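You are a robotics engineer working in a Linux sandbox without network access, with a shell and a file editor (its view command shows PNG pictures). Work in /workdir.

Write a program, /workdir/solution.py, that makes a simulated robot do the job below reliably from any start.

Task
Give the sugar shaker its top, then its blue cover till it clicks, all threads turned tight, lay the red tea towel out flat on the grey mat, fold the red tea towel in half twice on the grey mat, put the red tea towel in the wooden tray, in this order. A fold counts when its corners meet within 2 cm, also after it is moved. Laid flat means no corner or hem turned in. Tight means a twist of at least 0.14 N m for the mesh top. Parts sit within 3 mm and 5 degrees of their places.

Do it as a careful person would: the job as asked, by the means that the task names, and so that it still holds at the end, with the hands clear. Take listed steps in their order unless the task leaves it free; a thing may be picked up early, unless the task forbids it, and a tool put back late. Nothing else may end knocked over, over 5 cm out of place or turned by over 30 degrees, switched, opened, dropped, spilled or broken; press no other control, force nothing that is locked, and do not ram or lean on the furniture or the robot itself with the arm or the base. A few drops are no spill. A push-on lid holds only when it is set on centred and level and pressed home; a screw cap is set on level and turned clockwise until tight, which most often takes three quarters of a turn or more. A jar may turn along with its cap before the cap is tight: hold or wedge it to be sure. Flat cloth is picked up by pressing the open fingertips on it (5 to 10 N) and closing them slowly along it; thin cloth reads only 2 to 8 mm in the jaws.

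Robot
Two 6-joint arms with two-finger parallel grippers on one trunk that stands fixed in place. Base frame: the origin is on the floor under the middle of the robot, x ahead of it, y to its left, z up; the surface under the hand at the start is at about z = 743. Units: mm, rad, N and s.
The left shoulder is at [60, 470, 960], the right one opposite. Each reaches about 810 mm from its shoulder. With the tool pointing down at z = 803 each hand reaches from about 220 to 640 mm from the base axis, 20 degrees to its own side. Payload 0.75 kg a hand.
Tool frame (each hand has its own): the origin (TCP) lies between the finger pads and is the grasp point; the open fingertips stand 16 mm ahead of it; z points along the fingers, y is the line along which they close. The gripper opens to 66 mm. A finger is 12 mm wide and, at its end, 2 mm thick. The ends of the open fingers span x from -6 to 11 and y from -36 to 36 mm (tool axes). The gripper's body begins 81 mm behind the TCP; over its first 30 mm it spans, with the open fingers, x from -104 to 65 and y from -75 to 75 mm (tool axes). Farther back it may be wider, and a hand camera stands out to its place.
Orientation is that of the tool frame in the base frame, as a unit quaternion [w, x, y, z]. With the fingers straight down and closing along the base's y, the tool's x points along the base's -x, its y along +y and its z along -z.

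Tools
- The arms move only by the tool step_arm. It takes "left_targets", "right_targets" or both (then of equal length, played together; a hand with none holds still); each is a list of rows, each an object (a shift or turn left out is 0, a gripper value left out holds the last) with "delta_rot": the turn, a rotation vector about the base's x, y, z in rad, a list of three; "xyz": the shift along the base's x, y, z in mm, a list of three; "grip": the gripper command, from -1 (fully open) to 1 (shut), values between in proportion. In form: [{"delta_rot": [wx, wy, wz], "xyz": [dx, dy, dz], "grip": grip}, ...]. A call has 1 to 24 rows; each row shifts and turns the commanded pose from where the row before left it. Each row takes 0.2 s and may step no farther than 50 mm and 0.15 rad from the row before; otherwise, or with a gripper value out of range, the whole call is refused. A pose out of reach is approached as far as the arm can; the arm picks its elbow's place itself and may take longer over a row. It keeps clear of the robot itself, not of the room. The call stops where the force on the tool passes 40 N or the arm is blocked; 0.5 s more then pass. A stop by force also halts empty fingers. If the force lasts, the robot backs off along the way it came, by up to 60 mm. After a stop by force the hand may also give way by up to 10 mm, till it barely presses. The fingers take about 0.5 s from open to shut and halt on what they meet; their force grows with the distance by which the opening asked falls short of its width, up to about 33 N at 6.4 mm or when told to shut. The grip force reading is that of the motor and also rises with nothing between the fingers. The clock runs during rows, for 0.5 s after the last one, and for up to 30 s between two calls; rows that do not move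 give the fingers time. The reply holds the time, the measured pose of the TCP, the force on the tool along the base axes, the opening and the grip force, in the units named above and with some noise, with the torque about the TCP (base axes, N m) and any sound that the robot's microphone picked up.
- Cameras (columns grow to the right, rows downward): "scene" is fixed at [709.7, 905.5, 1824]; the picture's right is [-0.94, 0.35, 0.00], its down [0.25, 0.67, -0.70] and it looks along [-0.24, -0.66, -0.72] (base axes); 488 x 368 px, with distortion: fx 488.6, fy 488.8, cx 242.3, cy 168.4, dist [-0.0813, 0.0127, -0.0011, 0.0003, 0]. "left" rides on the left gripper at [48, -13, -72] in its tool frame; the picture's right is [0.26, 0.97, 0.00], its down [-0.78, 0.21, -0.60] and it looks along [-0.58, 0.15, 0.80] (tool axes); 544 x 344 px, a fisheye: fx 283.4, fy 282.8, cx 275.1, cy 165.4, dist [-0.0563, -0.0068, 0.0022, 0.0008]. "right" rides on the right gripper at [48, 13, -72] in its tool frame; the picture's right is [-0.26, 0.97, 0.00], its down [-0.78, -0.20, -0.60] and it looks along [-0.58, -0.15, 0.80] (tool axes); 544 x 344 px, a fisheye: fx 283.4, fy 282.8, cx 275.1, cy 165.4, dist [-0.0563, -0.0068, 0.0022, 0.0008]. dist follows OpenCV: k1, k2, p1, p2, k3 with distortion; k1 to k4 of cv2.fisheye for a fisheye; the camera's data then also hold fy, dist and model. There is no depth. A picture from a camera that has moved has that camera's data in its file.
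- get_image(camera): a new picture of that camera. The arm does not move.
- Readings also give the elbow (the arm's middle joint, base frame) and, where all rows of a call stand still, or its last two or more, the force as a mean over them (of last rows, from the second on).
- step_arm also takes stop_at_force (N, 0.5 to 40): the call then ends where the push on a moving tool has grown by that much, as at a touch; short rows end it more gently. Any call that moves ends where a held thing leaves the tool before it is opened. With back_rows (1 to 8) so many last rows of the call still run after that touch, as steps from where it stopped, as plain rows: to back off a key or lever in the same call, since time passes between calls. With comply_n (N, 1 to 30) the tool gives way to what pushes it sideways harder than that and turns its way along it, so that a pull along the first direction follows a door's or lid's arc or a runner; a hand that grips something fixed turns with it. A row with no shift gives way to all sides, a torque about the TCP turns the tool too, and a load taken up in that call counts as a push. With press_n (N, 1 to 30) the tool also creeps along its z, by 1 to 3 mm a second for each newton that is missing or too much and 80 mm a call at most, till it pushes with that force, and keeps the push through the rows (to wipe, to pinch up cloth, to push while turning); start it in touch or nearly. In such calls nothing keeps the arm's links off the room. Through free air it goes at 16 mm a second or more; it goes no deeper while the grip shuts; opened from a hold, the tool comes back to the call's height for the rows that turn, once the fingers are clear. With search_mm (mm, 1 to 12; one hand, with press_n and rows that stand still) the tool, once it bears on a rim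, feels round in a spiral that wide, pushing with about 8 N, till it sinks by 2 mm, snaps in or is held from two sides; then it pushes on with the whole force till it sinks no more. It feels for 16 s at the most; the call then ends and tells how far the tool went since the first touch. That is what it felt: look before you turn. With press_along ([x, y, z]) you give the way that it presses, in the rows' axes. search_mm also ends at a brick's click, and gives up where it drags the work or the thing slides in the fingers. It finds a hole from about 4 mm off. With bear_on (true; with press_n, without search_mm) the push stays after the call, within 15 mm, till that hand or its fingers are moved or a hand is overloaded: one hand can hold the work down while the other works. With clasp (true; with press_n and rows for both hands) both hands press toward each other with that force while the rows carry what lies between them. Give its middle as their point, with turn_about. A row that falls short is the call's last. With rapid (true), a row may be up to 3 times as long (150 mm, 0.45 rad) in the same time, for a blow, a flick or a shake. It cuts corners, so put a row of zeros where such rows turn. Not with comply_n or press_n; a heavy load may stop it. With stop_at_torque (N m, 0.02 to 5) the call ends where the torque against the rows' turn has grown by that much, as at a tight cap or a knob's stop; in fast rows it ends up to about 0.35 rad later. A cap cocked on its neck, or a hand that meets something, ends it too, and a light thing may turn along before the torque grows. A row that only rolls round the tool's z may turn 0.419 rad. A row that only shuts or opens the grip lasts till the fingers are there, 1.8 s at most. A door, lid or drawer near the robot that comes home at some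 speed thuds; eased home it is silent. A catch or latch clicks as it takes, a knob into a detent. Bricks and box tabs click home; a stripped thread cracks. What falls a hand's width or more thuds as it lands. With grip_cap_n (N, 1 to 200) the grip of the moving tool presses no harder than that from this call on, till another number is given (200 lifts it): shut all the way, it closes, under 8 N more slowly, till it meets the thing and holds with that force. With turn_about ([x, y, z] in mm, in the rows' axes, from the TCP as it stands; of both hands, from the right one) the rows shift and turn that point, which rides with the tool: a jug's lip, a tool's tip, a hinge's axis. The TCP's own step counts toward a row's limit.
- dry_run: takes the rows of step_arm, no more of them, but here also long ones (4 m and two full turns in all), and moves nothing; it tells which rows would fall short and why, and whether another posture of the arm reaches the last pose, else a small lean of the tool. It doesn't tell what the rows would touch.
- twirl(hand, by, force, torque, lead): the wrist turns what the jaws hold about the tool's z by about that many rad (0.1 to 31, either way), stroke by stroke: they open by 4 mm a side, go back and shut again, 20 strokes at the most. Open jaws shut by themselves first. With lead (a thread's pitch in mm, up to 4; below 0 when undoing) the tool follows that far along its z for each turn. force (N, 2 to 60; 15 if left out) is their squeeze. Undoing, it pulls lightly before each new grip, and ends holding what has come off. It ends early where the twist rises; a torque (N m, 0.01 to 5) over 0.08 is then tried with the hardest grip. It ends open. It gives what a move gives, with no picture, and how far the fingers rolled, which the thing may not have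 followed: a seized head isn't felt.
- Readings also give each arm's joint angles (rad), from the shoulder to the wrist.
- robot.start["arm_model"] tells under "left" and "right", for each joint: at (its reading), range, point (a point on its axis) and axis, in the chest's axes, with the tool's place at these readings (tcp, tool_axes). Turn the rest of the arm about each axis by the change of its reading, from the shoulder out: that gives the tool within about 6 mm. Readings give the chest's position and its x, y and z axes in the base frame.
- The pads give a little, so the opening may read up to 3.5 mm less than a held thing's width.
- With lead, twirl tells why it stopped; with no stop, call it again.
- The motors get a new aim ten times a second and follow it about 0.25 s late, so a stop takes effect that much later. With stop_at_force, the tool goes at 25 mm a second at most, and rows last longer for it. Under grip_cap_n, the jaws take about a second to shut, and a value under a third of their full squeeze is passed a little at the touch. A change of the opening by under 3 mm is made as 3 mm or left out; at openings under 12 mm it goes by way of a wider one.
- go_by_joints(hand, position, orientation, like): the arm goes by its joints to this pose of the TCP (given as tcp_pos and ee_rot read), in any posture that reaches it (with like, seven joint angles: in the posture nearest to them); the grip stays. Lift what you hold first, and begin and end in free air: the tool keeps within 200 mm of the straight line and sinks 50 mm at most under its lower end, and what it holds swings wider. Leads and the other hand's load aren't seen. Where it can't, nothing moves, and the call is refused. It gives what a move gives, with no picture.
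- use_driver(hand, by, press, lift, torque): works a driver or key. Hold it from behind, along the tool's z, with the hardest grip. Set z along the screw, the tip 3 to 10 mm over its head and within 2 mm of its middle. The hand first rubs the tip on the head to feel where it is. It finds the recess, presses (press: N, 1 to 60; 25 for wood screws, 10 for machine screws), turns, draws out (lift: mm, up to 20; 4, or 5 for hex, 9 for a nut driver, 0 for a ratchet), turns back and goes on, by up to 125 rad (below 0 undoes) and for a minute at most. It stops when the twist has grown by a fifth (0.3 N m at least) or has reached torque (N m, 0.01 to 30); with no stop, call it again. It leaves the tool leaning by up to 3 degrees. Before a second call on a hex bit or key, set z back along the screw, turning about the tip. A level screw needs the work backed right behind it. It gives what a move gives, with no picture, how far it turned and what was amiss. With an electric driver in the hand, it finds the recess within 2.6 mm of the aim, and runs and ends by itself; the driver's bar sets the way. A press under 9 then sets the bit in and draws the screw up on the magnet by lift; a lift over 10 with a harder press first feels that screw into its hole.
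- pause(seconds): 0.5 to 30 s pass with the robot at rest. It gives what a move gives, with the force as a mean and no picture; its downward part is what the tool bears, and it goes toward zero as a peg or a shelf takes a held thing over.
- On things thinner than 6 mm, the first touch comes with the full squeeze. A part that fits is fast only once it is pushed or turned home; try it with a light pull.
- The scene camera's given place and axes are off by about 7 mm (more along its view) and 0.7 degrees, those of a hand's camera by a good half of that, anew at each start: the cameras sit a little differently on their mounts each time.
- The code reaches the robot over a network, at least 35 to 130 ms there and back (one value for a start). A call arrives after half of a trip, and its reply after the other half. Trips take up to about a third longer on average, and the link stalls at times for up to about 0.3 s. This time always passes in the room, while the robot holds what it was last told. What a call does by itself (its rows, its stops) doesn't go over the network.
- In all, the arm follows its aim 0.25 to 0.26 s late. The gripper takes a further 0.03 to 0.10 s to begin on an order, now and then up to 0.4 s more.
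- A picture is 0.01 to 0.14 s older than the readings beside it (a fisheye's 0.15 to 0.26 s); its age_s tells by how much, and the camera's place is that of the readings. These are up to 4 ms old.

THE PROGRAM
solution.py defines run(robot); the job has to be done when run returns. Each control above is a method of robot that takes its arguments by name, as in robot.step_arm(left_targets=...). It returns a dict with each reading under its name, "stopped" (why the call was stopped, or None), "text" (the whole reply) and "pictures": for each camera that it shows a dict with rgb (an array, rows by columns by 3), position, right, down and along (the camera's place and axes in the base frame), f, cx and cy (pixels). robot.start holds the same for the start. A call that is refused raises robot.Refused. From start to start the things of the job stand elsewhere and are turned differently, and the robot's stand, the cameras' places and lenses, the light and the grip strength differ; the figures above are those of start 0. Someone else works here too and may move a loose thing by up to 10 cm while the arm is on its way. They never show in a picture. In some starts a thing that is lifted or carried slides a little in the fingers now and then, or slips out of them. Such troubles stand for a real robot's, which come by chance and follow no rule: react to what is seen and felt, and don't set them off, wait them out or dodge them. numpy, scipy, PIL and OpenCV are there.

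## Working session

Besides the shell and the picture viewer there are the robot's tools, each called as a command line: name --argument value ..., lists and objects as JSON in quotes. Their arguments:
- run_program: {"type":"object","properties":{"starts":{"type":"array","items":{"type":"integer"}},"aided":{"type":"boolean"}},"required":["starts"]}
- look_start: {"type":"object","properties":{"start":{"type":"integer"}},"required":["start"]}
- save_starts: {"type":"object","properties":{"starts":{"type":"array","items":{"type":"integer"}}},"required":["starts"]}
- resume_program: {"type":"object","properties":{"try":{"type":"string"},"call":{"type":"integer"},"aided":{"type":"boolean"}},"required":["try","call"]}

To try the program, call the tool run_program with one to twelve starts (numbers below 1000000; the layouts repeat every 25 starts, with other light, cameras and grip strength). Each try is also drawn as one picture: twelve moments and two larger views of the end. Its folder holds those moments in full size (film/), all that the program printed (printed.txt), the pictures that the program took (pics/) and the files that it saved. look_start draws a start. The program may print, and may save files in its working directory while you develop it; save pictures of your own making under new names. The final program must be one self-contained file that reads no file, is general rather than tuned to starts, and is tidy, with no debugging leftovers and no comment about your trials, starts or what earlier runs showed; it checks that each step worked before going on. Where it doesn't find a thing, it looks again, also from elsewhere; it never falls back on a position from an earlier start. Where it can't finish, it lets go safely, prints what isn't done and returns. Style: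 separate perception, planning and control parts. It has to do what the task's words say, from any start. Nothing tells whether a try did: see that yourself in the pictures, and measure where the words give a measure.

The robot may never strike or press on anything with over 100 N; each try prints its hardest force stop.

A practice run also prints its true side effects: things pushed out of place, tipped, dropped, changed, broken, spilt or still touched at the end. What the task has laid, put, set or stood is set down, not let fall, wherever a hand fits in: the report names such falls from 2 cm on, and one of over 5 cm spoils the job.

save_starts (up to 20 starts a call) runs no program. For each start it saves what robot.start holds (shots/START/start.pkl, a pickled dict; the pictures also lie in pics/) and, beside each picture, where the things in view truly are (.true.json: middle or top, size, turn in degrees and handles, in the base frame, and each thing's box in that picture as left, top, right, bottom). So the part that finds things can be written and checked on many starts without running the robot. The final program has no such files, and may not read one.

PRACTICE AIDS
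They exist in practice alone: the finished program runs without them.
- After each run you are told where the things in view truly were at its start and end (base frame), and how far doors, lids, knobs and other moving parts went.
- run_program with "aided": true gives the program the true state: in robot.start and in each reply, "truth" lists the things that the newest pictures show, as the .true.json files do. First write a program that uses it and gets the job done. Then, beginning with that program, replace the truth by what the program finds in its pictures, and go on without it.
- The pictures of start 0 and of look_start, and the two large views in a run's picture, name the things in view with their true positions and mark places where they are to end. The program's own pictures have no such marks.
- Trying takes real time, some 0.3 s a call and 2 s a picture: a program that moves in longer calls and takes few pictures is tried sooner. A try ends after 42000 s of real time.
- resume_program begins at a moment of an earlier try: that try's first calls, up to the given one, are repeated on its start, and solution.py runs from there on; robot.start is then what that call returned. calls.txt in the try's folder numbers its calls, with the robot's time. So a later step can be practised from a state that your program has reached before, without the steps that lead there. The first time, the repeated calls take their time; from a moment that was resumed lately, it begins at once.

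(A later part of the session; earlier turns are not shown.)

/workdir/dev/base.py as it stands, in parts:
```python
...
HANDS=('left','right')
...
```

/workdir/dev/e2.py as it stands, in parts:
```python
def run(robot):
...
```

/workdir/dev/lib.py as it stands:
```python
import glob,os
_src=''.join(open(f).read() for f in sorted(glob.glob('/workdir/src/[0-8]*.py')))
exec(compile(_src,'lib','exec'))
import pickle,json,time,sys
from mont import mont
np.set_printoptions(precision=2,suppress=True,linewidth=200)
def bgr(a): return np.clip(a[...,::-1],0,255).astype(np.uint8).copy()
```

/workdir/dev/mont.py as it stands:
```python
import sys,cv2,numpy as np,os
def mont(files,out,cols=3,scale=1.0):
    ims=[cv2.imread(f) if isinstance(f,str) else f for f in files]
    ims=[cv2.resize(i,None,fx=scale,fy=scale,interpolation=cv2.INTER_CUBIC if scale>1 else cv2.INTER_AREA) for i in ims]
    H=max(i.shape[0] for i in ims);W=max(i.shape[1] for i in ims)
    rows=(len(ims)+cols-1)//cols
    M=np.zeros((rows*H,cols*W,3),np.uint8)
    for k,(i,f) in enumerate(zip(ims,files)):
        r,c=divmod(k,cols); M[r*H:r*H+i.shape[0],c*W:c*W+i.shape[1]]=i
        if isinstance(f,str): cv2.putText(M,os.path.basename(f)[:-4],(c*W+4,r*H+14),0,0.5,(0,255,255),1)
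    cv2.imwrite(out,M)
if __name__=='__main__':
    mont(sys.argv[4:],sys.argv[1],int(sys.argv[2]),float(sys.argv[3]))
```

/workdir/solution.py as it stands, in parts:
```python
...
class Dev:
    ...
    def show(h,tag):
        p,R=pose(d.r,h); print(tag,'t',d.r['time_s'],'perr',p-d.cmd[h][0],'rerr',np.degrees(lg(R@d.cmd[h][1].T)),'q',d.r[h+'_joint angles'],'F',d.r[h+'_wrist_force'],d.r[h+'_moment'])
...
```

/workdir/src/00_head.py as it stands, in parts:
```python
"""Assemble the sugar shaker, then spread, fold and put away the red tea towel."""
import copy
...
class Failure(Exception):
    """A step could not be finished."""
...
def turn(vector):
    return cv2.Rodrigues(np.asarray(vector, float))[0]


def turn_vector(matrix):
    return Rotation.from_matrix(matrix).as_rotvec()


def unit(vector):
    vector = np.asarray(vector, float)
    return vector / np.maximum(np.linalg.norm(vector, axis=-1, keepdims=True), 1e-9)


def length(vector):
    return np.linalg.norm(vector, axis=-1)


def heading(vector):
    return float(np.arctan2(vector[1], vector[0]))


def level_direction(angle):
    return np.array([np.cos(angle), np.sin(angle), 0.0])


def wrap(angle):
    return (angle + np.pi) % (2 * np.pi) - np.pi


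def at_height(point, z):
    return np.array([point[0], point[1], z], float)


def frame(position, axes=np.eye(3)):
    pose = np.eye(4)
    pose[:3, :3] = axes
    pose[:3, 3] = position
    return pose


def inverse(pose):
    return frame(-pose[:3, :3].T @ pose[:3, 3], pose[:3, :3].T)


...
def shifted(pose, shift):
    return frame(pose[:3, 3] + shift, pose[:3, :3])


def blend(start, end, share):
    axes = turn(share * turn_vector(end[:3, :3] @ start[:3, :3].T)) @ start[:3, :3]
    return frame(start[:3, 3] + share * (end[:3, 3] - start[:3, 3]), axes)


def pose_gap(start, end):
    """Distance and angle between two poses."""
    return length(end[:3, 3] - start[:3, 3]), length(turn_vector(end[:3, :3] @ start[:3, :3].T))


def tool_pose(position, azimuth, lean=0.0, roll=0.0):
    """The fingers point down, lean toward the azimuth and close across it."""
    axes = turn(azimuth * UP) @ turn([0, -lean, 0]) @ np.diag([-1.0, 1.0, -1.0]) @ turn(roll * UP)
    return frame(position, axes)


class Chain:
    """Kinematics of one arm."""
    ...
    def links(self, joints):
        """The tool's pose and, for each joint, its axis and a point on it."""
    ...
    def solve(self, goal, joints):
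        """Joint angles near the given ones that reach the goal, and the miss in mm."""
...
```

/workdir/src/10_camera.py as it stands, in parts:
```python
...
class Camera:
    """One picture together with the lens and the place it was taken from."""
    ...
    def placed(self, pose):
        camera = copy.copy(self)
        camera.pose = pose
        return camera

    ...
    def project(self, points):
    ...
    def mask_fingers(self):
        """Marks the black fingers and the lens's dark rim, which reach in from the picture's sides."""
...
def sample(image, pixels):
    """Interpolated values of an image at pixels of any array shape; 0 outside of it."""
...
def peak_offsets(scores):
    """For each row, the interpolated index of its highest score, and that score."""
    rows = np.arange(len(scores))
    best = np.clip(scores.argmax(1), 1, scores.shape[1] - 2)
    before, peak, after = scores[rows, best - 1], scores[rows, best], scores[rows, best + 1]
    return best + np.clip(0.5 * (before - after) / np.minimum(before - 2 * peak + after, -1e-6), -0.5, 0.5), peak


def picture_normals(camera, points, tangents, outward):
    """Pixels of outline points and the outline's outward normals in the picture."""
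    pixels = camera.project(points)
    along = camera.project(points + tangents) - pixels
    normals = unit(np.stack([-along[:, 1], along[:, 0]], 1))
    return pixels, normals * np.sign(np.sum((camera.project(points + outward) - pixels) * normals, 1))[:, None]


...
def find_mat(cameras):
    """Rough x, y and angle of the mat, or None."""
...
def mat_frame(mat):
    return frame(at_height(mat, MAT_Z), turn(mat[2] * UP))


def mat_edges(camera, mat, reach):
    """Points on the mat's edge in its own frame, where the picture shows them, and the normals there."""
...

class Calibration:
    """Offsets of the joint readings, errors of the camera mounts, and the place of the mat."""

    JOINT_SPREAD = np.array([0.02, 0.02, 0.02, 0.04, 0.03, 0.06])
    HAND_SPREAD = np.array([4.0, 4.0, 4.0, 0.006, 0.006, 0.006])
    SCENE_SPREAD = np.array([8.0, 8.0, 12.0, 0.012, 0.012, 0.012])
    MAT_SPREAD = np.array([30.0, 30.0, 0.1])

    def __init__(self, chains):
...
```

```bash
cd /workdir/src; python3 - <<'E'
s=open('10_camera.py').read()
i=s.index('class Calibration:')
s=s[:i]+'''def finger_edges(camera, hand, reach):
    """The same for the outline of the open fingertips; the camera is placed in the tool's frame."""
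    points, tangents, outward = [], [], []
    for side, near in ((SIDE[hand], 0.0), (-SIDE[hand], 0.8)):
        for end, along, out in (([-0.5, 32.5, 14], [3, 0, 0], [0, -1, 0]),
                                ([-2.4, 33 + near, 12], [-0.8, 0, -4], [0, -1, 0]),
                                ([9.5 + near, 33.5, 13], [0.65, 1.35, -3], [1, 0, 0])):
            for count in (0.7, 1.7, 2.7):
                points.append((np.array(end) + count * np.array(along)) * [1, side, 1])
                tangents.append(unit(along) * [1, side, 1])
                outward.append(np.array(out) * [1, side, 1])
    points = np.array(points)
    pixels, normals = picture_normals(camera, points, np.array(tangents), np.array(outward))
    steps = np.arange(-reach - 1, reach + 1.1, 0.5)
    grey = sample(cv2.GaussianBlur(camera.rgb.mean(2), (0, 0), 0.7), pixels[:, None] + normals[:, None] * steps[:, None])
    index, rise = peak_offsets((grey[:, 4:] - grey[:, :-4]) * (grey[:, :-4] < 1.2 * grey.min() + 40))
    found = rise > 10
    return points[found], (pixels + normals * (0.5 * index - reach)[:, None])[found], normals[found]


class Calibration:
    """Offsets of the joint readings, errors of the camera mounts, and the place of the mat."""

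    JOINT_SPREAD = np.array([0.02, 0.02, 0.02, 0.04, 0.03, 0.06])
    HAND_SPREAD = np.array([4.0, 4.0, 4.0, 0.006, 0.006, 0.006])
    SCENE_SPREAD = np.array([8.0, 8.0, 12.0, 0.012, 0.012, 0.012])
    MAT_SPREAD = np.array([30.0, 30.0, 0.1])

    def __init__(self, chains, seats):
        self.chains, self.seats = chains, seats
        self.offsets = {hand: np.zeros(6) for hand in HANDS}
        self.mounts = {name: np.zeros(6) for name in HANDS + ("scene",)}
        self.mat = None

    def correction(self, hand, joints):
        """Takes poses that the readings give at these joint angles to the true ones."""
        chain = self.chains[hand]
        return chain.pose(joints + self.offsets[hand]) @ inverse(chain.pose(joints))

    def mount(self, name):
        return frame(self.mounts[name][:3], turn(self.mounts[name][3:]))

    def seat(self, hand):
        """The true pose of a hand's camera in its tool frame."""
        return self.seats[hand] @ self.mount(hand)

    def corrected(self, name, camera, joints):
        pose = camera.pose @ self.mount(name)
        return camera.placed(pose if name == "scene" else self.correction(name, joints) @ pose)

    def fit(self, shots):
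        """Adjusts everything to (name, camera, joints) shots; gives each one's count of agreeing mat points."""
        blocks = [self.offsets[hand] for hand in HANDS] + list(self.mounts.values()) + [self.mat]
        spread = np.concatenate([self.JOINT_SPREAD] * 2 + [self.HAND_SPREAD] * 2 + [self.SCENE_SPREAD, self.MAT_SPREAD])
        expected = np.r_[np.zeros(30), self.mat]
        scaled = (np.concatenate(blocks) - expected) / spread
        by_hand = [(name, camera) for name, camera, _ in shots if name in HANDS]

        def misses(values):
            for block, part in zip(blocks, np.split(expected + values * spread, np.arange(6, 31, 6))):
                block[:] = part
            to_mat = inverse(mat_frame(self.mat))
            cameras = [self.corrected(*shot) for shot in shots]
            cameras = [camera.placed(to_mat @ camera.pose) for camera in cameras]
            cameras += [camera.placed(self.seat(hand)) for hand, camera in by_hand]
            return [np.sum((camera.project(points) - pixels) * normals, 1)
                    for camera, (points, pixels, normals) in zip(cameras, edges)]

        for reach in (30, 14, 8, 4, 3):
            edges = [mat_edges(self.corrected(*shot), self.mat, reach) for shot in shots]
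            if reach < 30:
                edges += [finger_edges(camera.placed(self.seat(hand)), hand, reach) for hand, camera in by_hand]
            scale = max(reach / 8, 0.4)
            scaled = least_squares(lambda values: np.r_[np.concatenate(misses(values)) / scale, values], scaled,
                                   loss="soft_l1" if reach > 5 else "cauchy", max_nfev=6).x
            agreeing = [int(np.sum(np.abs(miss) < 1.0)) for miss in misses(scaled)]
        return agreeing[:len(shots)]

'''
open('10_camera.py','w').write(s)
E
cat > 50_control.py <<'E'

# ======================================================================================
# Control
# ======================================================================================

OPEN, SHUT = -1.0, 1.0
FULL_OPENING = 66.0
ROW_TIME = 0.2


def grip_for(opening):
    return float(np.clip(1 - 2 * opening / FULL_OPENING, OPEN, SHUT))


def read_pose(reply, hand):
    w, x, y, z = reply[hand + "_ee_rot"]
    return frame(reply[hand + "_tcp_pos"], Rotation.from_quat([x, y, z, w]).as_matrix())


class Arm:
    """One arm: its true pose, and commands that make up for its joints' friction and sag."""

    GIVE = np.array([0.0045, 0.015, 0.008, 0.0, 0.02, 0.0])

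    def __init__(self, hand, calibration):
        self.hand, self.calibration, self.chain = hand, calibration, calibration.chains[hand]
        self.lead = np.zeros(6)
        self.joints = None

    def read(self, reply):
        self.joints = np.array(reply[self.hand + "_joint angles"])[Chain.JOINTS]
        self.reading = read_pose(reply, self.hand)
        self.opening = reply[self.hand + "_grip_width"]
        self.force = np.array(reply[self.hand + "_wrist_force"])
        self.moment = np.array(reply[self.hand + "_moment"])

    @property
    def pose(self):
        return self.calibration.correction(self.hand, self.joints) @ self.reading

    @property
    def position(self):
        return self.pose[:3, 3]

    def bearing(self, point):
        """The direction from this arm's shoulder to a point."""
        return heading(np.asarray(point)[:2] - self.chain.shoulder[:2])

    def distance(self, point):
        return length(np.asarray(point)[:2] - self.chain.shoulder[:2])

    def joints_for(self, goal):
        """Joint angles for a pose in the usual posture, and the miss in mm."""
        waist = self.chain.home[0] + self.chain.axes[0, 2] * wrap(self.bearing(goal[:3, 3])
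                                                                  - self.bearing(self.chain.points[4]))
        return self.chain.solve(goal, np.array([waist, 0.4, 1.5, 0.0, 1.1, 0.0]))

    def reaches(self, goal):
        joints, miss = self.joints_for(goal)
        return miss < 0.5 and joints[2] > 0.55 and abs(joints[5]) < 2.9

    def friction_and_sag(self, joints):
        radius = self.distance(self.chain.links(joints)[2][4])
        return (np.array([0.0025, 0.009 + 2e-5 * radius, 0.007, 0.0015, 0.003, 0.002]),
                np.array([0.0, -5.5e-5 * radius, -0.005, 0.0, 0.0, 0.0]))

    def feel_lead(self):
        """Works out from the motors' effort how far each joint's command lies ahead of it."""
        _, axes, points = self.chain.links(self.joints)
        torques = np.r_[np.cross(axes[:3], points[4] - points[:3]) @ self.force / 1000, axes[3:] @ self.moment]
        self.lead = -self.GIVE * torques

    def rows(self, poses):
        """The shifts and turns, one for each pose, that take the tool through these true poses."""
        offsets = self.calibration.offsets[self.hand]
        joints, lead = self.joints, self.lead
        aim = self.chain.pose(joints + lead + self.friction_and_sag(joints)[1])
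        steps = []
        for pose in poses:
            wanted = self.chain.solve(pose, joints + offsets)[0] - offsets
            friction, sag = self.friction_and_sag(wanted)
            lead = np.clip(lead + (wanted - joints) * np.maximum(friction / 0.002, 1.0), -friction, friction)
            command = self.chain.pose(wanted + lead + sag)
            steps.append(np.r_[command[:3, 3] - aim[:3, 3], turn_vector(command[:3, :3] @ aim[:3, :3].T)])
            joints, aim = wanted, command
        self.plan = (self.joints, joints, lead)
        return np.array(steps)

    def review(self):
        """Updates the joints' lead after the planned rows have run."""
        before, wanted, lead = self.plan
        friction = self.friction_and_sag(wanted)[0]
        moved = self.joints - before
        sliding = (np.abs(moved) > 0.004) & (moved * lead > 0)
        self.lead = np.where(sliding, np.sign(lead) * friction,
                             np.clip(lead + wanted - self.joints, -friction, friction))


class Rig:
    """Both arms and the cameras, in true base coordinates."""

    def __init__(self, robot):
        self.robot, start = robot, robot.start
        chest = np.array(start["chest position"])
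        chains = {hand: Chain(start["arm_model"][hand], chest) for hand in HANDS}
        seats = {hand: inverse(read_pose(start, hand)) @ Camera(start["pictures"][hand]).pose for hand in HANDS}
        self.calibration = Calibration(chains, seats)
        self.arms = {hand: Arm(hand, self.calibration) for hand in HANDS}
        self.steady = True
        self.note(start)

    def note(self, reply):
        self.reply = reply
        for arm in self.arms.values():
            arm.read(reply)
        return reply

    def pause(self, seconds=0.5):
        self.steady = True
        return self.note(self.robot.pause(seconds=seconds))

    def shot(self, name):
        """An uncorrected picture with the joint angles that go with it."""
        if not self.steady:
            self.pause()
        camera = Camera(self.robot.get_image(camera=name)["pictures"][name])
        if name == "scene":
            return name, camera, None
        camera.mask_fingers()
        return name, camera, self.arms[name].joints

    def look(self, name):
        return self.calibration.corrected(*self.shot(name))

    def send(self, rows, **options):
        """Plays rows (lists of dicts by hand) in as many calls as needed; ends at a stop."""
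        count = len(next(iter(rows.values())))
        self.steady = False
        for first in range(0, count, 24):
            targets = {hand + "_targets": part[first:first + 24] for hand, part in rows.items()}
            reply = self.note(self.robot.step_arm(**targets, **options))
            if reply["stopped"]:
                break
        return reply

    def move(self, goals, speed=200.0, grip=None, rest=0, **options):
        """Moves hands in straight lines to a pose each, or through equally long lists of poses."""
        routes = {hand: [self.arms[hand].pose] + (goal if isinstance(goal, list) else [goal])
                  for hand, goal in goals.items()}
        poses = {hand: [] for hand in routes}
        for leg in range(1, len(next(iter(routes.values())))):
            gaps = np.array([pose_gap(route[leg - 1], route[leg]) for route in routes.values()]).max(0)
            count = max(1, int(np.ceil(max(gaps[0] / (speed * ROW_TIME), gaps[1] / min(0.13, speed / 600)) - 0.1)))
            for hand, route in routes.items():
                poses[hand] += [blend(route[leg - 1], route[leg], (k + 1) / count) for k in range(count)]
        steps = {hand: self.arms[hand].rows(part) for hand, part in poses.items()}
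        sizes = np.max([np.maximum(length(part[:, :3]) / 49.0, length(part[:, 3:]) / 0.147)
                        for part in steps.values()], axis=0)
        rows = {hand: [] for hand in steps}
        for hand, part in steps.items():
            for step, pieces in zip(part, np.maximum(np.ceil(sizes), 1).astype(int)):
                rows[hand] += [{"xyz": (step[:3] / pieces).tolist(), "delta_rot": (step[3:] / pieces).tolist()}] * pieces
            rows[hand] += [{"xyz": [0.0, 0.0, 0.0]}] * rest
            if grip is not None:
                rows[hand] = [dict(row, grip=grip) for row in rows[hand]]
        reply = self.send(rows, **options)
        for hand in routes:
            if reply["stopped"]:
                self.arms[hand].feel_lead()
            else:
                self.arms[hand].review()
        self.steady = rest >= 2 and not reply["stopped"]
        return reply

    def settle(self, goals, tolerance=1.5, speed=200.0, grip=None):
        """Moves hands to poses and corrects what is left of the way; gives the largest miss in mm."""
        for attempt in range(4):
            self.move(goals, speed=speed if attempt == 0 else 50.0, grip=grip, rest=2)
            gaps = {hand: pose_gap(self.arms[hand].pose, goal[-1] if isinstance(goal, list) else goal)
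                    for hand, goal in goals.items()}
            misses = {hand: max(gap[0], 100 * gap[1]) for hand, gap in gaps.items()}
            goals = {hand: goal[-1] if isinstance(goal, list) else goal
                     for hand, goal in goals.items() if misses[hand] > tolerance}
            if not goals:
                break
        return max(misses.values())

    def hold_still(self, hands, grips, **options):
        """Rows without a shift, one for each grip value (None keeps the grip)."""
        rows = [{"xyz": [0.0, 0.0, 0.0]} if grip is None else {"grip": grip} for grip in grips]
        reply = self.send({hand: rows for hand in hands}, **options)
        if "press_n" in options:
            for hand in hands:
                self.arms[hand].feel_lead()
        return reply

E
cat > 60_setup.py <<'E'

# ======================================================================================
# Planning: getting ready
# ======================================================================================

TRAVEL_Z = 960.0
CAMERA_LEAN = 0.64


def rest_pose(hand):
    return tool_pose([340.0, SIDE[hand] * 600.0, 1020.0], SIDE[hand] * 0.3)


def viewing_pose(rig, hand, eye, target, azimuth):
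    """The tool pose that puts its camera at the eye, aimed at the target, with the fingers toward the azimuth."""
    along = unit(np.asarray(target, float) - eye)
    right = unit(np.cross(level_direction(azimuth), along))
    camera = frame(eye, np.array([right, np.cross(along, right), along]).T)
    return camera @ inverse(rig.calibration.seats[hand])


def retire(rig, hands):
    """Lifts hands and takes them out to their sides."""
    lifts = {}
    for hand in hands:
        pose = rig.arms[hand].pose
        lifts[hand] = [shifted(pose, UP * np.clip(TRAVEL_Z - 40 - pose[2, 3], 0, None)), rest_pose(hand)]
    rig.move(lifts, speed=240.0)


def calibrate(rig):
    """Finds the mat and calibrates the arms and cameras on it."""
    calibration = rig.calibration
    retire(rig, HANDS)
    shots = [rig.shot("scene")]
    calibration.mat = find_mat([shots[0][1]])
    if calibration.mat is None:
        rig.move({hand: tool_pose([330.0, SIDE[hand] * 260.0, 1080.0], -SIDE[hand] * 1.1) for hand in HANDS}, rest=2)
        calibration.mat = find_mat([rig.shot(hand)[1] for hand in HANDS])
    if calibration.mat is None:
        raise Failure("the grey mat was not found")
    centre = at_height(calibration.mat, MAT_Z)
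    stations = [(0, 330, 330, 0.0), (-170, 290, 250, 0.5), (-220, 130, 330, 0.0), (-150, 130, 210, -0.5),
                (-70, 180, 330, -0.6), (-40, 240, 200, 0.0), (50, 290, 270, 0.4)]
    for x, y, z, twist in stations:
        goals = {}
        for hand in HANDS:
            eye = centre + [x, SIDE[hand] * (y + 20), z]
            target = centre + [0.2 * x, 0.2 * SIDE[hand] * y, 0]
            goals[hand] = viewing_pose(rig, hand, eye, target, heading(target - eye) + SIDE[hand] * twist)
        rig.move(goals, speed=240.0, rest=3)
        shots += [rig.shot(hand) for hand in HANDS]
    agreeing = np.array(calibration.fit(shots))
    if min(np.median(agreeing[1::2]), np.median(agreeing[2::2])) < 20:
        raise Failure("the hand cameras could not be calibrated on the mat")

E
cat > ../dev/t4.py <<'E'
from lib import *
class R: pass
r=R(); r.start=pickle.load(open('../shots/0/start.pkl','rb'))
rig=Rig(r)
for mat in ([443,-60],[443,40],[493,-110]):
  centre=np.r_[mat,743.]
  for x,y,z,twist in [(0, 330, 330, 0.0), (-170, 290, 250, 0.5), (-220, 130, 330, 0.0), (-150, 130, 210, -0.5),(-70, 180, 330, -0.6), (-40, 240, 200, 0.0), (50, 290, 270, 0.4)]:
    o=[]
    for hand in HANDS:
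        eye = centre + [x, SIDE[hand] * (y + 20), z]
        target = centre + [0.2 * x, 0.2 * SIDE[hand] * y, 0]
        T=viewing_pose(rig, hand, eye, target, heading(target - eye) + SIDE[hand] * twist)
        q,m=rig.arms[hand].joints_for(T); o+= [T[:3,3].round(),np.degrees(np.arccos(-T[2,2])).round(),q,round(m)]
    print(*o)
E
cd ../dev; python3 t4.py
```

```text
[ 443.  236. 1004.] 4.0 [ 0.52  0.29  1.37  0.06  1.45 -1.31] 0 [ 443. -355. 1004.] 4.0 [ 0.26  0.13  1.59  0.07  1.4  -1.58] 0
[301. 193. 933.] 29.0 [ 0.59  0.06  2.03  0.59  1.04 -0.52] 0 [ 301. -312.  933.] 29.0 [ 0.24 -0.09  2.21  0.54  1.17 -0.82] 0
[259.  64. 998.] 4.0 [1.1  0.37 1.27 0.03 1.56 0.23] 0 [ 260. -184.  998.] 4.0 [0.95 0.03 1.75 0.02 1.43 0.08] 0
[331.  54. 884.] 22.0 [ 1.14  0.57  1.38 -0.41  1.21 -0.26] 0 [ 331. -173.  883.] 22.0 [ 1.01  0.26  1.9  -0.46  0.98 -0.28] 0
[387. 105. 994.] 22.0 [ 0.99  0.42  1.25 -0.38  1.44 -1.03] 0 [ 387. -225.  994.] 22.0 [ 0.82  0.1   1.71 -0.39  1.23 -1.13] 0
[412. 140. 881.] 10.0 [ 0.71  0.45  1.56  0.14  1.   -1.04] 0 [ 412. -259.  881.] 10.0 [ 0.47  0.26  1.87  0.18  0.92 -1.31] 0
[482. 194. 947.] 20.0 [ 0.48  0.75  0.83  0.27  1.79 -1.08] 0 [ 482. -313.  947.] 20.0 [ 0.27  0.55  1.18  0.21  1.69 -1.32] 0
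[ 443.  336. 1004.] 4.0 [ 0.31  0.15  1.56  0.06  1.4  -1.54] 0 [ 443. -255. 1004.] 4.0 [ 0.48  0.26  1.42  0.06  1.43 -1.35] 0
[301. 293. 933.] 29.0 [ 0.31 -0.07  2.19  0.56  1.15 -0.78] 0 [ 301. -212.  933.] 29.0 [ 0.54  0.03  2.07  0.59  1.05 -0.57] 0
[259. 164. 998.] 4.0 [0.98 0.08 1.69 0.02 1.44 0.1 ] 0 [260. -84. 998.] 4.0 [1.08 0.31 1.37 0.03 1.53 0.21] 0
[331. 154. 884.] 22.0 [ 1.04  0.31  1.82 -0.45  1.01 -0.27] 0 [331. -73. 883.] 22.0 [ 1.13  0.51  1.48 -0.42  1.16 -0.25] 0
[387. 205. 994.] 22.0 [ 0.85  0.15  1.65 -0.39  1.26 -1.11] 0 [ 387. -125.  994.] 22.0 [ 0.97  0.36  1.34 -0.38  1.39 -1.04] 0
[412. 240. 881.] 10.0 [ 0.51  0.28  1.83  0.17  0.93 -1.26] 0 [ 412. -159.  881.] 10.0 [ 0.67  0.41  1.62  0.14  0.98 -1.08] 0
[482. 294. 947.] 20.0 [ 0.3   0.58  1.14  0.22  1.7  -1.28] 0 [ 482. -213.  947.] 20.0 [ 0.45  0.7   0.92  0.26  1.76 -1.12] 0
[ 493.  186. 1004.] 4.0 [ 0.56  0.57  0.93  0.06  1.61 -1.27] 0 [ 493. -405. 1004.] 4.0 [ 0.12  0.27  1.4   0.07  1.46 -1.72] 0
[351. 143. 933.] 29.0 [ 0.63  0.26  1.74  0.56  1.09 -0.45] 0 [ 351. -362.  933.] 29.0 [ 0.06  0.04  2.06  0.5   1.28 -0.96] 0
[309.  14. 998.] 4.0 [1.06 0.67 0.76 0.03 1.76 0.19] 0 [ 310. -234.  998.] 4.0 [ 0.75  0.01  1.77  0.01  1.42 -0.12] 0
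[381.   4. 884.] 22.0 [ 1.1   0.83  0.91 -0.39  1.39 -0.39] 0 [ 381. -223.  883.] 22.0 [ 0.83  0.23  1.94 -0.47  0.9  -0.44] 0
[437.  55. 994.] 22.0 [ 0.96  0.75  0.68 -0.38  1.64 -1.14] 0 [ 437. -275.  994.] 22.0 [ 0.63  0.12  1.7  -0.36  1.17 -1.31] 0
[462.  90. 881.] 10.0 [ 0.72  0.69  1.14  0.12  1.18 -1.  ] 0 [ 462. -309.  881.] 10.0 [ 0.31  0.33  1.75  0.19  0.99 -1.47] 0
[532. 144. 947.] 20.0 [ 0.51  1.14  0.11  0.29  2.1  -0.96] 41 [ 532. -363.  947.] 20.0 [ 0.15  0.72  0.89  0.18  1.84 -1.41] 0
```

```bash
cd /workdir; python3 - <<'E'
s=open('src/60_setup.py').read()
s=s.replace("(-220, 130, 330, 0.0), (-150, 130, 210, -0.5)","(-220, 170, 330, 0.0), (-150, 170, 210, -0.5)").replace("(-70, 180, 330, -0.6)","(-70, 210, 320, -0.6)").replace("(50, 290, 270, 0.4)","(20, 300, 250, 0.4)")
open('src/60_setup.py','w').write(s)
E
cat > dev/harness.py <<'E'

# ---------------------------------------------------------------- development harness
import pickle, time, traceback, os, sys
np.set_printoptions(precision=1, suppress=True, linewidth=200)
LOOKS = []
LOGF = open('log.txt', 'w')
STATE = {'truth': None, 'calls': 0, 't': 0.0}
def note(*a):
    print(f"[{STATE['calls']} {STATE['t']:.0f}s]", *a, file=LOGF, flush=True)
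def thing(name):
    return [t for t in STATE['truth'] if t['name'] == name][0]
def brief():
    out = []
    for t in STATE['truth'] or []:
        if t['name'] == 'red tea towel':
            out.append(f"towel own {np.array(t['own_corners']).astype(int).tolist()} top {t['top_z']} open {t['lies_open']}")
        elif t['name'] in ('shaker can', 'mesh top', 'blue cover'):
            out.append(f"{t['name'].split()[1]} {np.array(t['centre']).astype(int).tolist()} y{t['yaw']:.0f} t{t['tilt']}")
    return ' | '.join(out)
class Spy:
    def __init__(self, robot):
        self._r = robot; self.start = robot.start; self.Refused = robot.Refused
        STATE['truth'] = robot.start.get('truth')
    def __getattr__(self, name):
        f = getattr(self._r, name)
        def call(**kw):
            t0 = time.time()
            r = f(**kw)
            STATE['calls'] += 1; STATE['t'] = r.get('time_s', STATE['t'])
            if r.get('truth'):
                old = {t['name']: t for t in STATE['truth'] or []}; old.update({t['name']: t for t in r['truth']}); STATE['truth'] = list(old.values())
            if name != 'get_image':
                extra = [l for l in r['text'].split('\n') if not l.startswith(('time_s', 'left_', 'right_', 'chest', 'left joints', 'right joints'))]
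                opts = {k: v for k, v in kw.items() if not k.endswith('targets')}
                hands = [h for h in HANDS if h + '_targets' in kw or kw.get('hand') == h]
                note('   .', name, opts or '', [len(kw[k]) for k in kw if k.endswith('targets')], f'{time.time()-t0:.1f}s', *[f"{h[0]} p{r[h+'_tcp_pos']} F{r[h+'_wrist_force']} M{r[h+'_moment']} w{r[h+'_grip_width']} g{r[h+'_grasp_force']}" for h in hands if h+'_tcp_pos' in r], *extra)
            return r
        return call
_look = Rig.look
def _logged_look(self, name):
    c = _look(self, name)
    d = copy.copy(c).__dict__.copy(); d['rgb'] = c.rgb.astype(np.uint8); d['clear'] = c.clear > 0.5
    LOOKS.append(dict(name=name, cam=d, truth=STATE['truth'], call=STATE['calls'], tag=STATE.get('tag', ''), mat=self.calibration.mat.copy(),
                      poses={h: a.pose for h, a in self.arms.items()}, opening={h: a.opening for h, a in self.arms.items()}))
    note('look', len(LOOKS) - 1, name, STATE.get('tag', ''), brief())
    return c
Rig.look = _logged_look
def snap(rig, tag, *names):
    STATE['tag'] = tag
    out = [rig.look(n) for n in names]
    STATE['tag'] = ''
    return out
def save_cal(rig):
    c = rig.calibration
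    pickle.dump(dict(start={k: v for k, v in rig.robot.start.items() if k != 'pictures'} | {'pictures': {k: dict(v) for k, v in rig.robot.start['pictures'].items()}},
                     offsets=c.offsets, mounts=c.mounts, mat=c.mat), open('cal.pkl', 'wb'))
    note('cal', c.mat, c.offsets['left'] * 1000, c.offsets['right'] * 1000, c.mounts['left'][:3], c.mounts['right'][:3])
def resumed(robot, folder):
    d = pickle.load(open(f'/workdir/runs/{folder}/cal.pkl', 'rb'))
    robot.start = d['start']; rig = Rig(robot); c = rig.calibration
    c.offsets, c.mounts, c.mat = d['offsets'], d['mounts'], d['mat']
    rig.pause()
    for a in rig.arms.values(): a.feel_lead()
    save_cal(rig)
    return rig
def run(robot):
    try:
        experiment(Spy(robot))
    except BaseException as e:
        note(traceback.format_exc()); print('EXC', repr(e)[:200])
    finally:
        pickle.dump(LOOKS, open('looks.pkl', 'wb'))
E
cat > dev/build.sh <<'E'
#!/bin/bash
cd /workdir
if [ -z "$1" ]; then cat src/*.py > solution.py; else cat src/[0-8]*.py dev/harness.py dev/$1.py > solution.py; fi
python3 -c "import ast;ast.parse(open('solution.py').read())" && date
E
chmod +x dev/build.sh
cat >> dev/lib.py <<'E'
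def looks(run):
    L=pickle.load(open(f'/workdir/runs/{run}/looks.pkl','rb'))
    for l in L:
        c=Camera.__new__(Camera); c.__dict__.update(l['cam']); c.rgb=c.rgb.astype(np.float32); c.clear=c.clear.astype(np.float32); l['cam']=c
        l['T']={t['name']:t for t in l['truth'] or []}
    return L
def label(im,t):
    cv2.putText(im,t,(4,14),0,0.5,(0,0,0),3); cv2.putText(im,t,(4,14),0,0.5,(0,255,255),1); return im
E
cat > dev/show.py <<'E'
from lib import *
# show.py run cols scale idx...
L=looks(sys.argv[1]); idx=[int(a) for a in sys.argv[4:]] or range(len(L))
ims=[]
for i in idx:
    l=L[i]; im=bgr(l['cam'].rgb)
    if 'red tea towel' in l['T']:
        for k,u in enumerate(l['cam'].project(np.array(l['T']['red tea towel']['own_corners']))):
            if abs(u).max()<2000: cv2.circle(im,tuple(u.round().astype(int)),2,(0,255,0),-1); cv2.putText(im,str(k),tuple(u.round().astype(int)+3),0,0.4,(0,255,0),1)
    ims.append(label(im,f"{i} {l['name']} {l['tag']}"))
mont(ims,'/workdir/view/a.png',int(sys.argv[2]),float(sys.argv[3]))
E
cat > dev/x1.py <<'E'
def pinch(rig, hand, p, az, z, opening=36, lean=0.0):
    arm=rig.arms[hand]
    T=tool_pose(at_height(p,z+16+40),az,lean)
    m=rig.settle({hand:T},grip=grip_for(opening)); note('miss',m)
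    snap(rig,'above',hand)
    m=rig.settle({hand:tool_pose(at_height(p,z+16+3),az,lean)},speed=60); note('miss',m,arm.position)
    rig.hold_still([hand],[None]*6,press_n=7); note('pressed',arm.position)
    rig.hold_still([hand],[None]*2+list(np.linspace(grip_for(opening),1,12))+[1.0]*2,press_n=7); note('closed',arm.position,arm.opening)
    snap(rig,'pinched',hand)
def experiment(robot):
    rig=Rig(robot); calibrate(rig); save_cal(rig)
    note('true mat',thing('grey mat')['top'])
    mat=at_height(rig.calibration.mat,MAT_Z)
    retire(rig,HANDS)
    snap(rig,'start','scene')
    c=np.array(thing('red tea towel')['own_corners'])
    L=rig.arms['left']
    p=c[3]+[-17,-22,0]
    pinch(rig,'left',p,0.0,TABLE_Z)
    rig.move({'left':tool_pose(at_height(p,860),0)},speed=100); snap(rig,'lift','left','scene')
    hang=mat+[-40,60,0]
    rig.move({'left':[tool_pose(at_height(p-[60,50,0],1050),-0.2,0.5),tool_pose(at_height(hang,1280),L.bearing(hang),1.3)]},speed=150)
    eye=at_height(hang+[-130,-380,0],1020)
    rig.move({'right':viewing_pose(rig,'right',eye,at_height(hang,1000),heading(hang-eye))})
    snap(rig,'hang','left','right','scene')
    rig.pause(2); snap(rig,'hang2','right')
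    retire(rig,['right'])
    a=mat+[-40,-60,0]; b=mat+[40,260,0]
    rig.move({'left':[tool_pose(at_height(a,1200),L.bearing(a),1.2),tool_pose(at_height(b,790),L.bearing(b),0.0)]},speed=150)
    rig.hold_still(['left'],[OPEN]*2)
    rig.move({'left':tool_pose(at_height(b,950),L.bearing(b))})
    eye=mat+[-60,60,340]
    rig.move({'left':viewing_pose(rig,'left',eye,mat+[10,0,0],0)})
    snap(rig,'laid','left','scene')
E
dev/build.sh x1
```

```text
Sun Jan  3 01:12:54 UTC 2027
```

run_program --starts '[0,2]' --aided true

```text
start 0: the program ran to its end; ended at 81 s after 58 calls; force stops 0; side effects: none; picture: runs/006_start0/film.png
truly, at the start (base frame, mm): shaker can middle [610.0, -385.0, 781.0], turned -101.0 degrees; mesh top middle [704.0, -457.0, 750.0], turned -82.0 degrees; blue cover middle [725.0, 241.0, 746.0], turned -55.0 degrees; red tea towel middle [428.0, 341.0, 762.0], its own corners [[390.0, 315.0, 742.0], [424.0, 227.0, 741.0], [496.0, 242.0, 770.0], [512.0, 443.0, 741.0]], 26% lying open; grey mat top [443.0, -60.0, 743.0], turned -90.0 degrees; linen tray top [399.0, -454.0, 745.0], turned -86.0 degrees; wooden tray middle [399.0, -454.0, 752.0], turned -86.0 degrees
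truly, at the end (base frame, mm): shaker can middle [610.0, -385.0, 781.0], turned -101.0 degrees; mesh top middle [704.0, -457.0, 750.0], turned -82.0 degrees; blue cover middle [725.0, 241.0, 746.0], turned -55.0 degrees; red tea towel middle [428.0, 40.0, 757.0], its own corners [[406.0, 1.0, 744.0], [445.0, -157.0, 744.0], [467.0, 28.0, 746.0], [499.0, 202.0, 741.0]], 34% lying open; grey mat top [443.0, -60.0, 743.0], turned -90.0 degrees; linen tray top [399.0, -454.0, 745.0], turned -86.0 degrees; wooden tray middle [399.0, -454.0, 752.0], turned -86.0 degrees

start 2: the program ran to its end; ended at 79 s after 54 calls; force stops 0; side effects: none; picture: runs/006_start2/film.png
truly, at the start (base frame, mm): shaker can middle [715.0, -313.0, 781.0], turned -80.0 degrees; mesh top middle [632.0, -450.0, 750.0], turned -73.0 degrees; blue cover middle [704.0, 202.0, 746.0], turned -128.0 degrees; red tea towel middle [428.0, 341.0, 762.0], its own corners [[390.0, 315.0, 742.0], [424.0, 227.0, 741.0], [496.0, 242.0, 770.0], [512.0, 443.0, 741.0]], 26% lying open; grey mat top [443.0, -60.0, 743.0], turned -90.0 degrees; linen tray top [414.0, -475.0, 745.0], turned -89.0 degrees; wooden tray middle [414.0, -475.0, 752.0], turned -89.0 degrees; tea towel middle [68.0, 948.0, 913.0], its own corners [[-46.0, 781.0, 911.0], [-41.0, 783.0, 913.0], [-42.0, 790.0, 914.0], [-42.0, 794.0, 916.0]], 26% lying open
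truly, at the end (base frame, mm): shaker can middle [715.0, -313.0, 781.0], turned -80.0 degrees; mesh top middle [632.0, -450.0, 750.0], turned -73.0 degrees; blue cover middle [704.0, 202.0, 746.0], turned -128.0 degrees; red tea towel middle [426.0, 44.0, 757.0], its own corners [[413.0, -14.0, 744.0], [431.0, -168.0, 745.0], [506.0, 41.0, 756.0], [494.0, 199.0, 741.0]], 34% lying open; grey mat top [443.0, -60.0, 743.0], turned -90.0 degrees; linen tray top [414.0, -475.0, 745.0], turned -89.0 degrees; wooden tray middle [414.0, -475.0, 752.0], turned -89.0 degrees
```

```bash
cd /workdir/dev; sed -n '/cal /,$p' ../runs/006_start0/log.txt | cut -c1-210 | sed 's/can .*towel/towel/'; python3 show.py 006_start0 3 1.15 1 2 3 4 6 7 8 9 10
```

```text
[24 25s] cal [443.2 -59.4   0. ] [ 0.8 -4.4  3.1  5.2 -4.7 56.9] [-1.2  0.2  2.3  5.5 -5.7 20.1] [ 0.5  0.9 -5.6] [-3.2 -4.4 16.2]
[24 25s] true mat [443.0, -60.0, 743.0]
[25 32s]    . step_arm  [15, 15] 7.0s l p[337.7, 597.4, 1017.4] F[0.0, -0.6, -3.5] M[0.03, -0.19, 0.0] w65.9 g0.1 r p[336.1, -598.2, 1022.0] F[1.0, 0.2, -5.3] M[-0.01, -0.09, -0.03] w65.9 g0.2
[26 33s]    . pause {'seconds': 0.5} [] 1.1s
[27 33s] look 0 scene start towel own [[390, 315, 742], [424, 227, 741], [496, 242, 770], [512, 443, 741]] top 804.
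[28 36s]    . step_arm  [11] 2.9s l p[493.9, 424.4, 794.5] F[-6.4, 1.1, 2.1] M[-0.03, 0.25, 0.04] w35.9 g0.1
[29 37s]    . step_arm  [3] 1.4s l p[495.6, 422.6, 794.7] F[5.0, -0.4, -1.7] M[0.04, 0.21, -0.05] w35.9 g0.0
[29 37s] miss 1.0261867213890583
[30 37s] look 1 left above towel own [[390, 315, 742], [424, 227, 741], [496, 242, 770], [512, 443, 741]] top 804.0
[31 39s]    . step_arm  [5] 3.9s l p[496.6, 421.0, 759.4] F[2.3, -0.5, 4.3] M[0.07, 0.23, 0.02] w35.9 g0.1
[32 40s]    . step_arm  [3] 5.1s l p[496.3, 421.1, 759.2] F[-0.7, 0.5, 5.6] M[-0.02, -0.15, 0.02] w35.9 g0.0
[33 41s]    . step_arm  [3] 4.6s l p[495.6, 421.6, 759.1] F[2.2, -0.4, 6.2] M[-0.01, -0.25, 0.05] w35.9 g0.1
[34 42s]    . step_arm  [3] 4.7s l p[495.3, 421.9, 759.0] F[4.8, -0.8, 8.1] M[0.16, 0.02, -0.07] w35.9 g0.1
[34 42s] miss 1.4817460918259375 [495.7 420.8 760.3]
[35 44s]    . step_arm {'press_n': 7} [6] 7.2s l p[495.4, 421.9, 758.9] F[2.2, -1.7, 9.4] M[0.16, 0.19, -0.04] w35.9 g0.1
[35 44s] pressed [495.8 420.8 760.2]
[36 48s]    . step_arm {'press_n': 7} [16] 18.1s l p[495.6, 424.9, 758.6] F[4.0, 0.7, 11.3] M[0.0, 0.08, 0.03] w2.0 g33.1
[36 48s] closed [496.1 423.8 759.9] 2.0
[37 50s]    . pause {'seconds': 0.5} [] 5.4s
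[38 50s] look 2 left pinched towel own [[390, 315, 742], [424, 227, 741], [504, 247, 767], [511, 440, 741]] top 804
[39 52s]    . step_arm  [6] 7.9s l p[512.3, 420.6, 878.8] F[-1.0, 1.1, -4.0] M[0.07, -0.22, -0.02] w2.0 g33.4
[40 53s]    . pause {'seconds': 0.5} [] 3.8s
[41 53s] look 3 left lift towel own [[390, 315, 742], [423, 227, 741], [586, 317, 741], [530, 433, 828]] top 877.0 
[42 53s] look 4 scene lift towel own [[390, 315, 742], [423, 227, 741], [586, 317, 741], [531, 433, 828]] top 877.0
[43 58s]    . step_arm  [22] 20.0s l p[405.7, 0.9, 1276.4] F[-4.1, 7.0, -6.2] M[0.16, 0.19, 0.01] w2.0 g33.2
[44 62s]    . step_arm  [15] 12.6s r p[300.0, -298.2, 1008.2] F[-0.3, -0.2, 3.7] M[-0.04, 0.13, 0.11] w65.9 g0.1
[45 63s]    . pause {'seconds': 0.5} [] 3.5s
[46 63s] look 5 left hang towel own [[380, 15, 899], [442, -13, 852], [409, -48, 1109], [460, -22, 1264]] top 1305.
[47 63s] look 6 right hang towel own [[381, 16, 899], [442, -14, 852], [409, -49, 1109], [460, -22, 1264]] top 1305
[48 63s] look 7 scene hang towel own [[383, 16, 899], [443, -14, 852], [410, -49, 1109], [460, -22, 1264]] top 1305
[49 66s]    . pause {'seconds': 2} [] 8.4s
[50 66s] look 8 right hang2 towel own [[380, 15, 899], [443, -6, 852], [410, -46, 1108], [460, -22, 1264]] top 1305
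[51 70s]    . step_arm  [16] 11.8s r p[340.0, -598.4, 1021.8] F[-6.2, 2.4, -3.6] M[-0.02, -0.16, 0.02] w65.9 g0.1
[52 75s]    . step_arm  [23] 20.3s l p[482.2, 200.6, 791.8] F[-8.1, 4.3, 1.7] M[-0.16, -0.18, -0.02] w2.0 g32.8
[53 77s]    . step_arm  [2] 6.8s l p[482.8, 200.6, 790.7] F[3.3, -2.2, 0.5] M[0.14, 0.15, 0.03] w65.9 g0.1
[54 79s]    . step_arm  [5] 1.9s l p[481.0, 204.0, 946.1] F[-0.6, 0.1, -4.7] M[-0.15, -0.15, 0.0] w65.9 g0.0
[55 80s]    . step_arm  [6] 2.5s l p[424.6, 71.3, 978.8] F[-3.8, 3.6, -0.9] M[-0.11, -0.16, 0.03] w65.9 g0.1 left hand out of reach, approached as far as the arm can: row 4 (row 4: the arm is stretched; short b
[56 81s]    . pause {'seconds': 0.5} [] 1.3s
[57 81s] look 9 left laid towel own [[406, 1, 744], [445, -157, 744], [467, 28, 746], [499, 202, 741]] top 793.0 op
[58 81s] look 10 scene laid towel own [[406, 1, 744], [445, -157, 744], [467, 28, 746], [499, 202, 741]] top 793.0 
```

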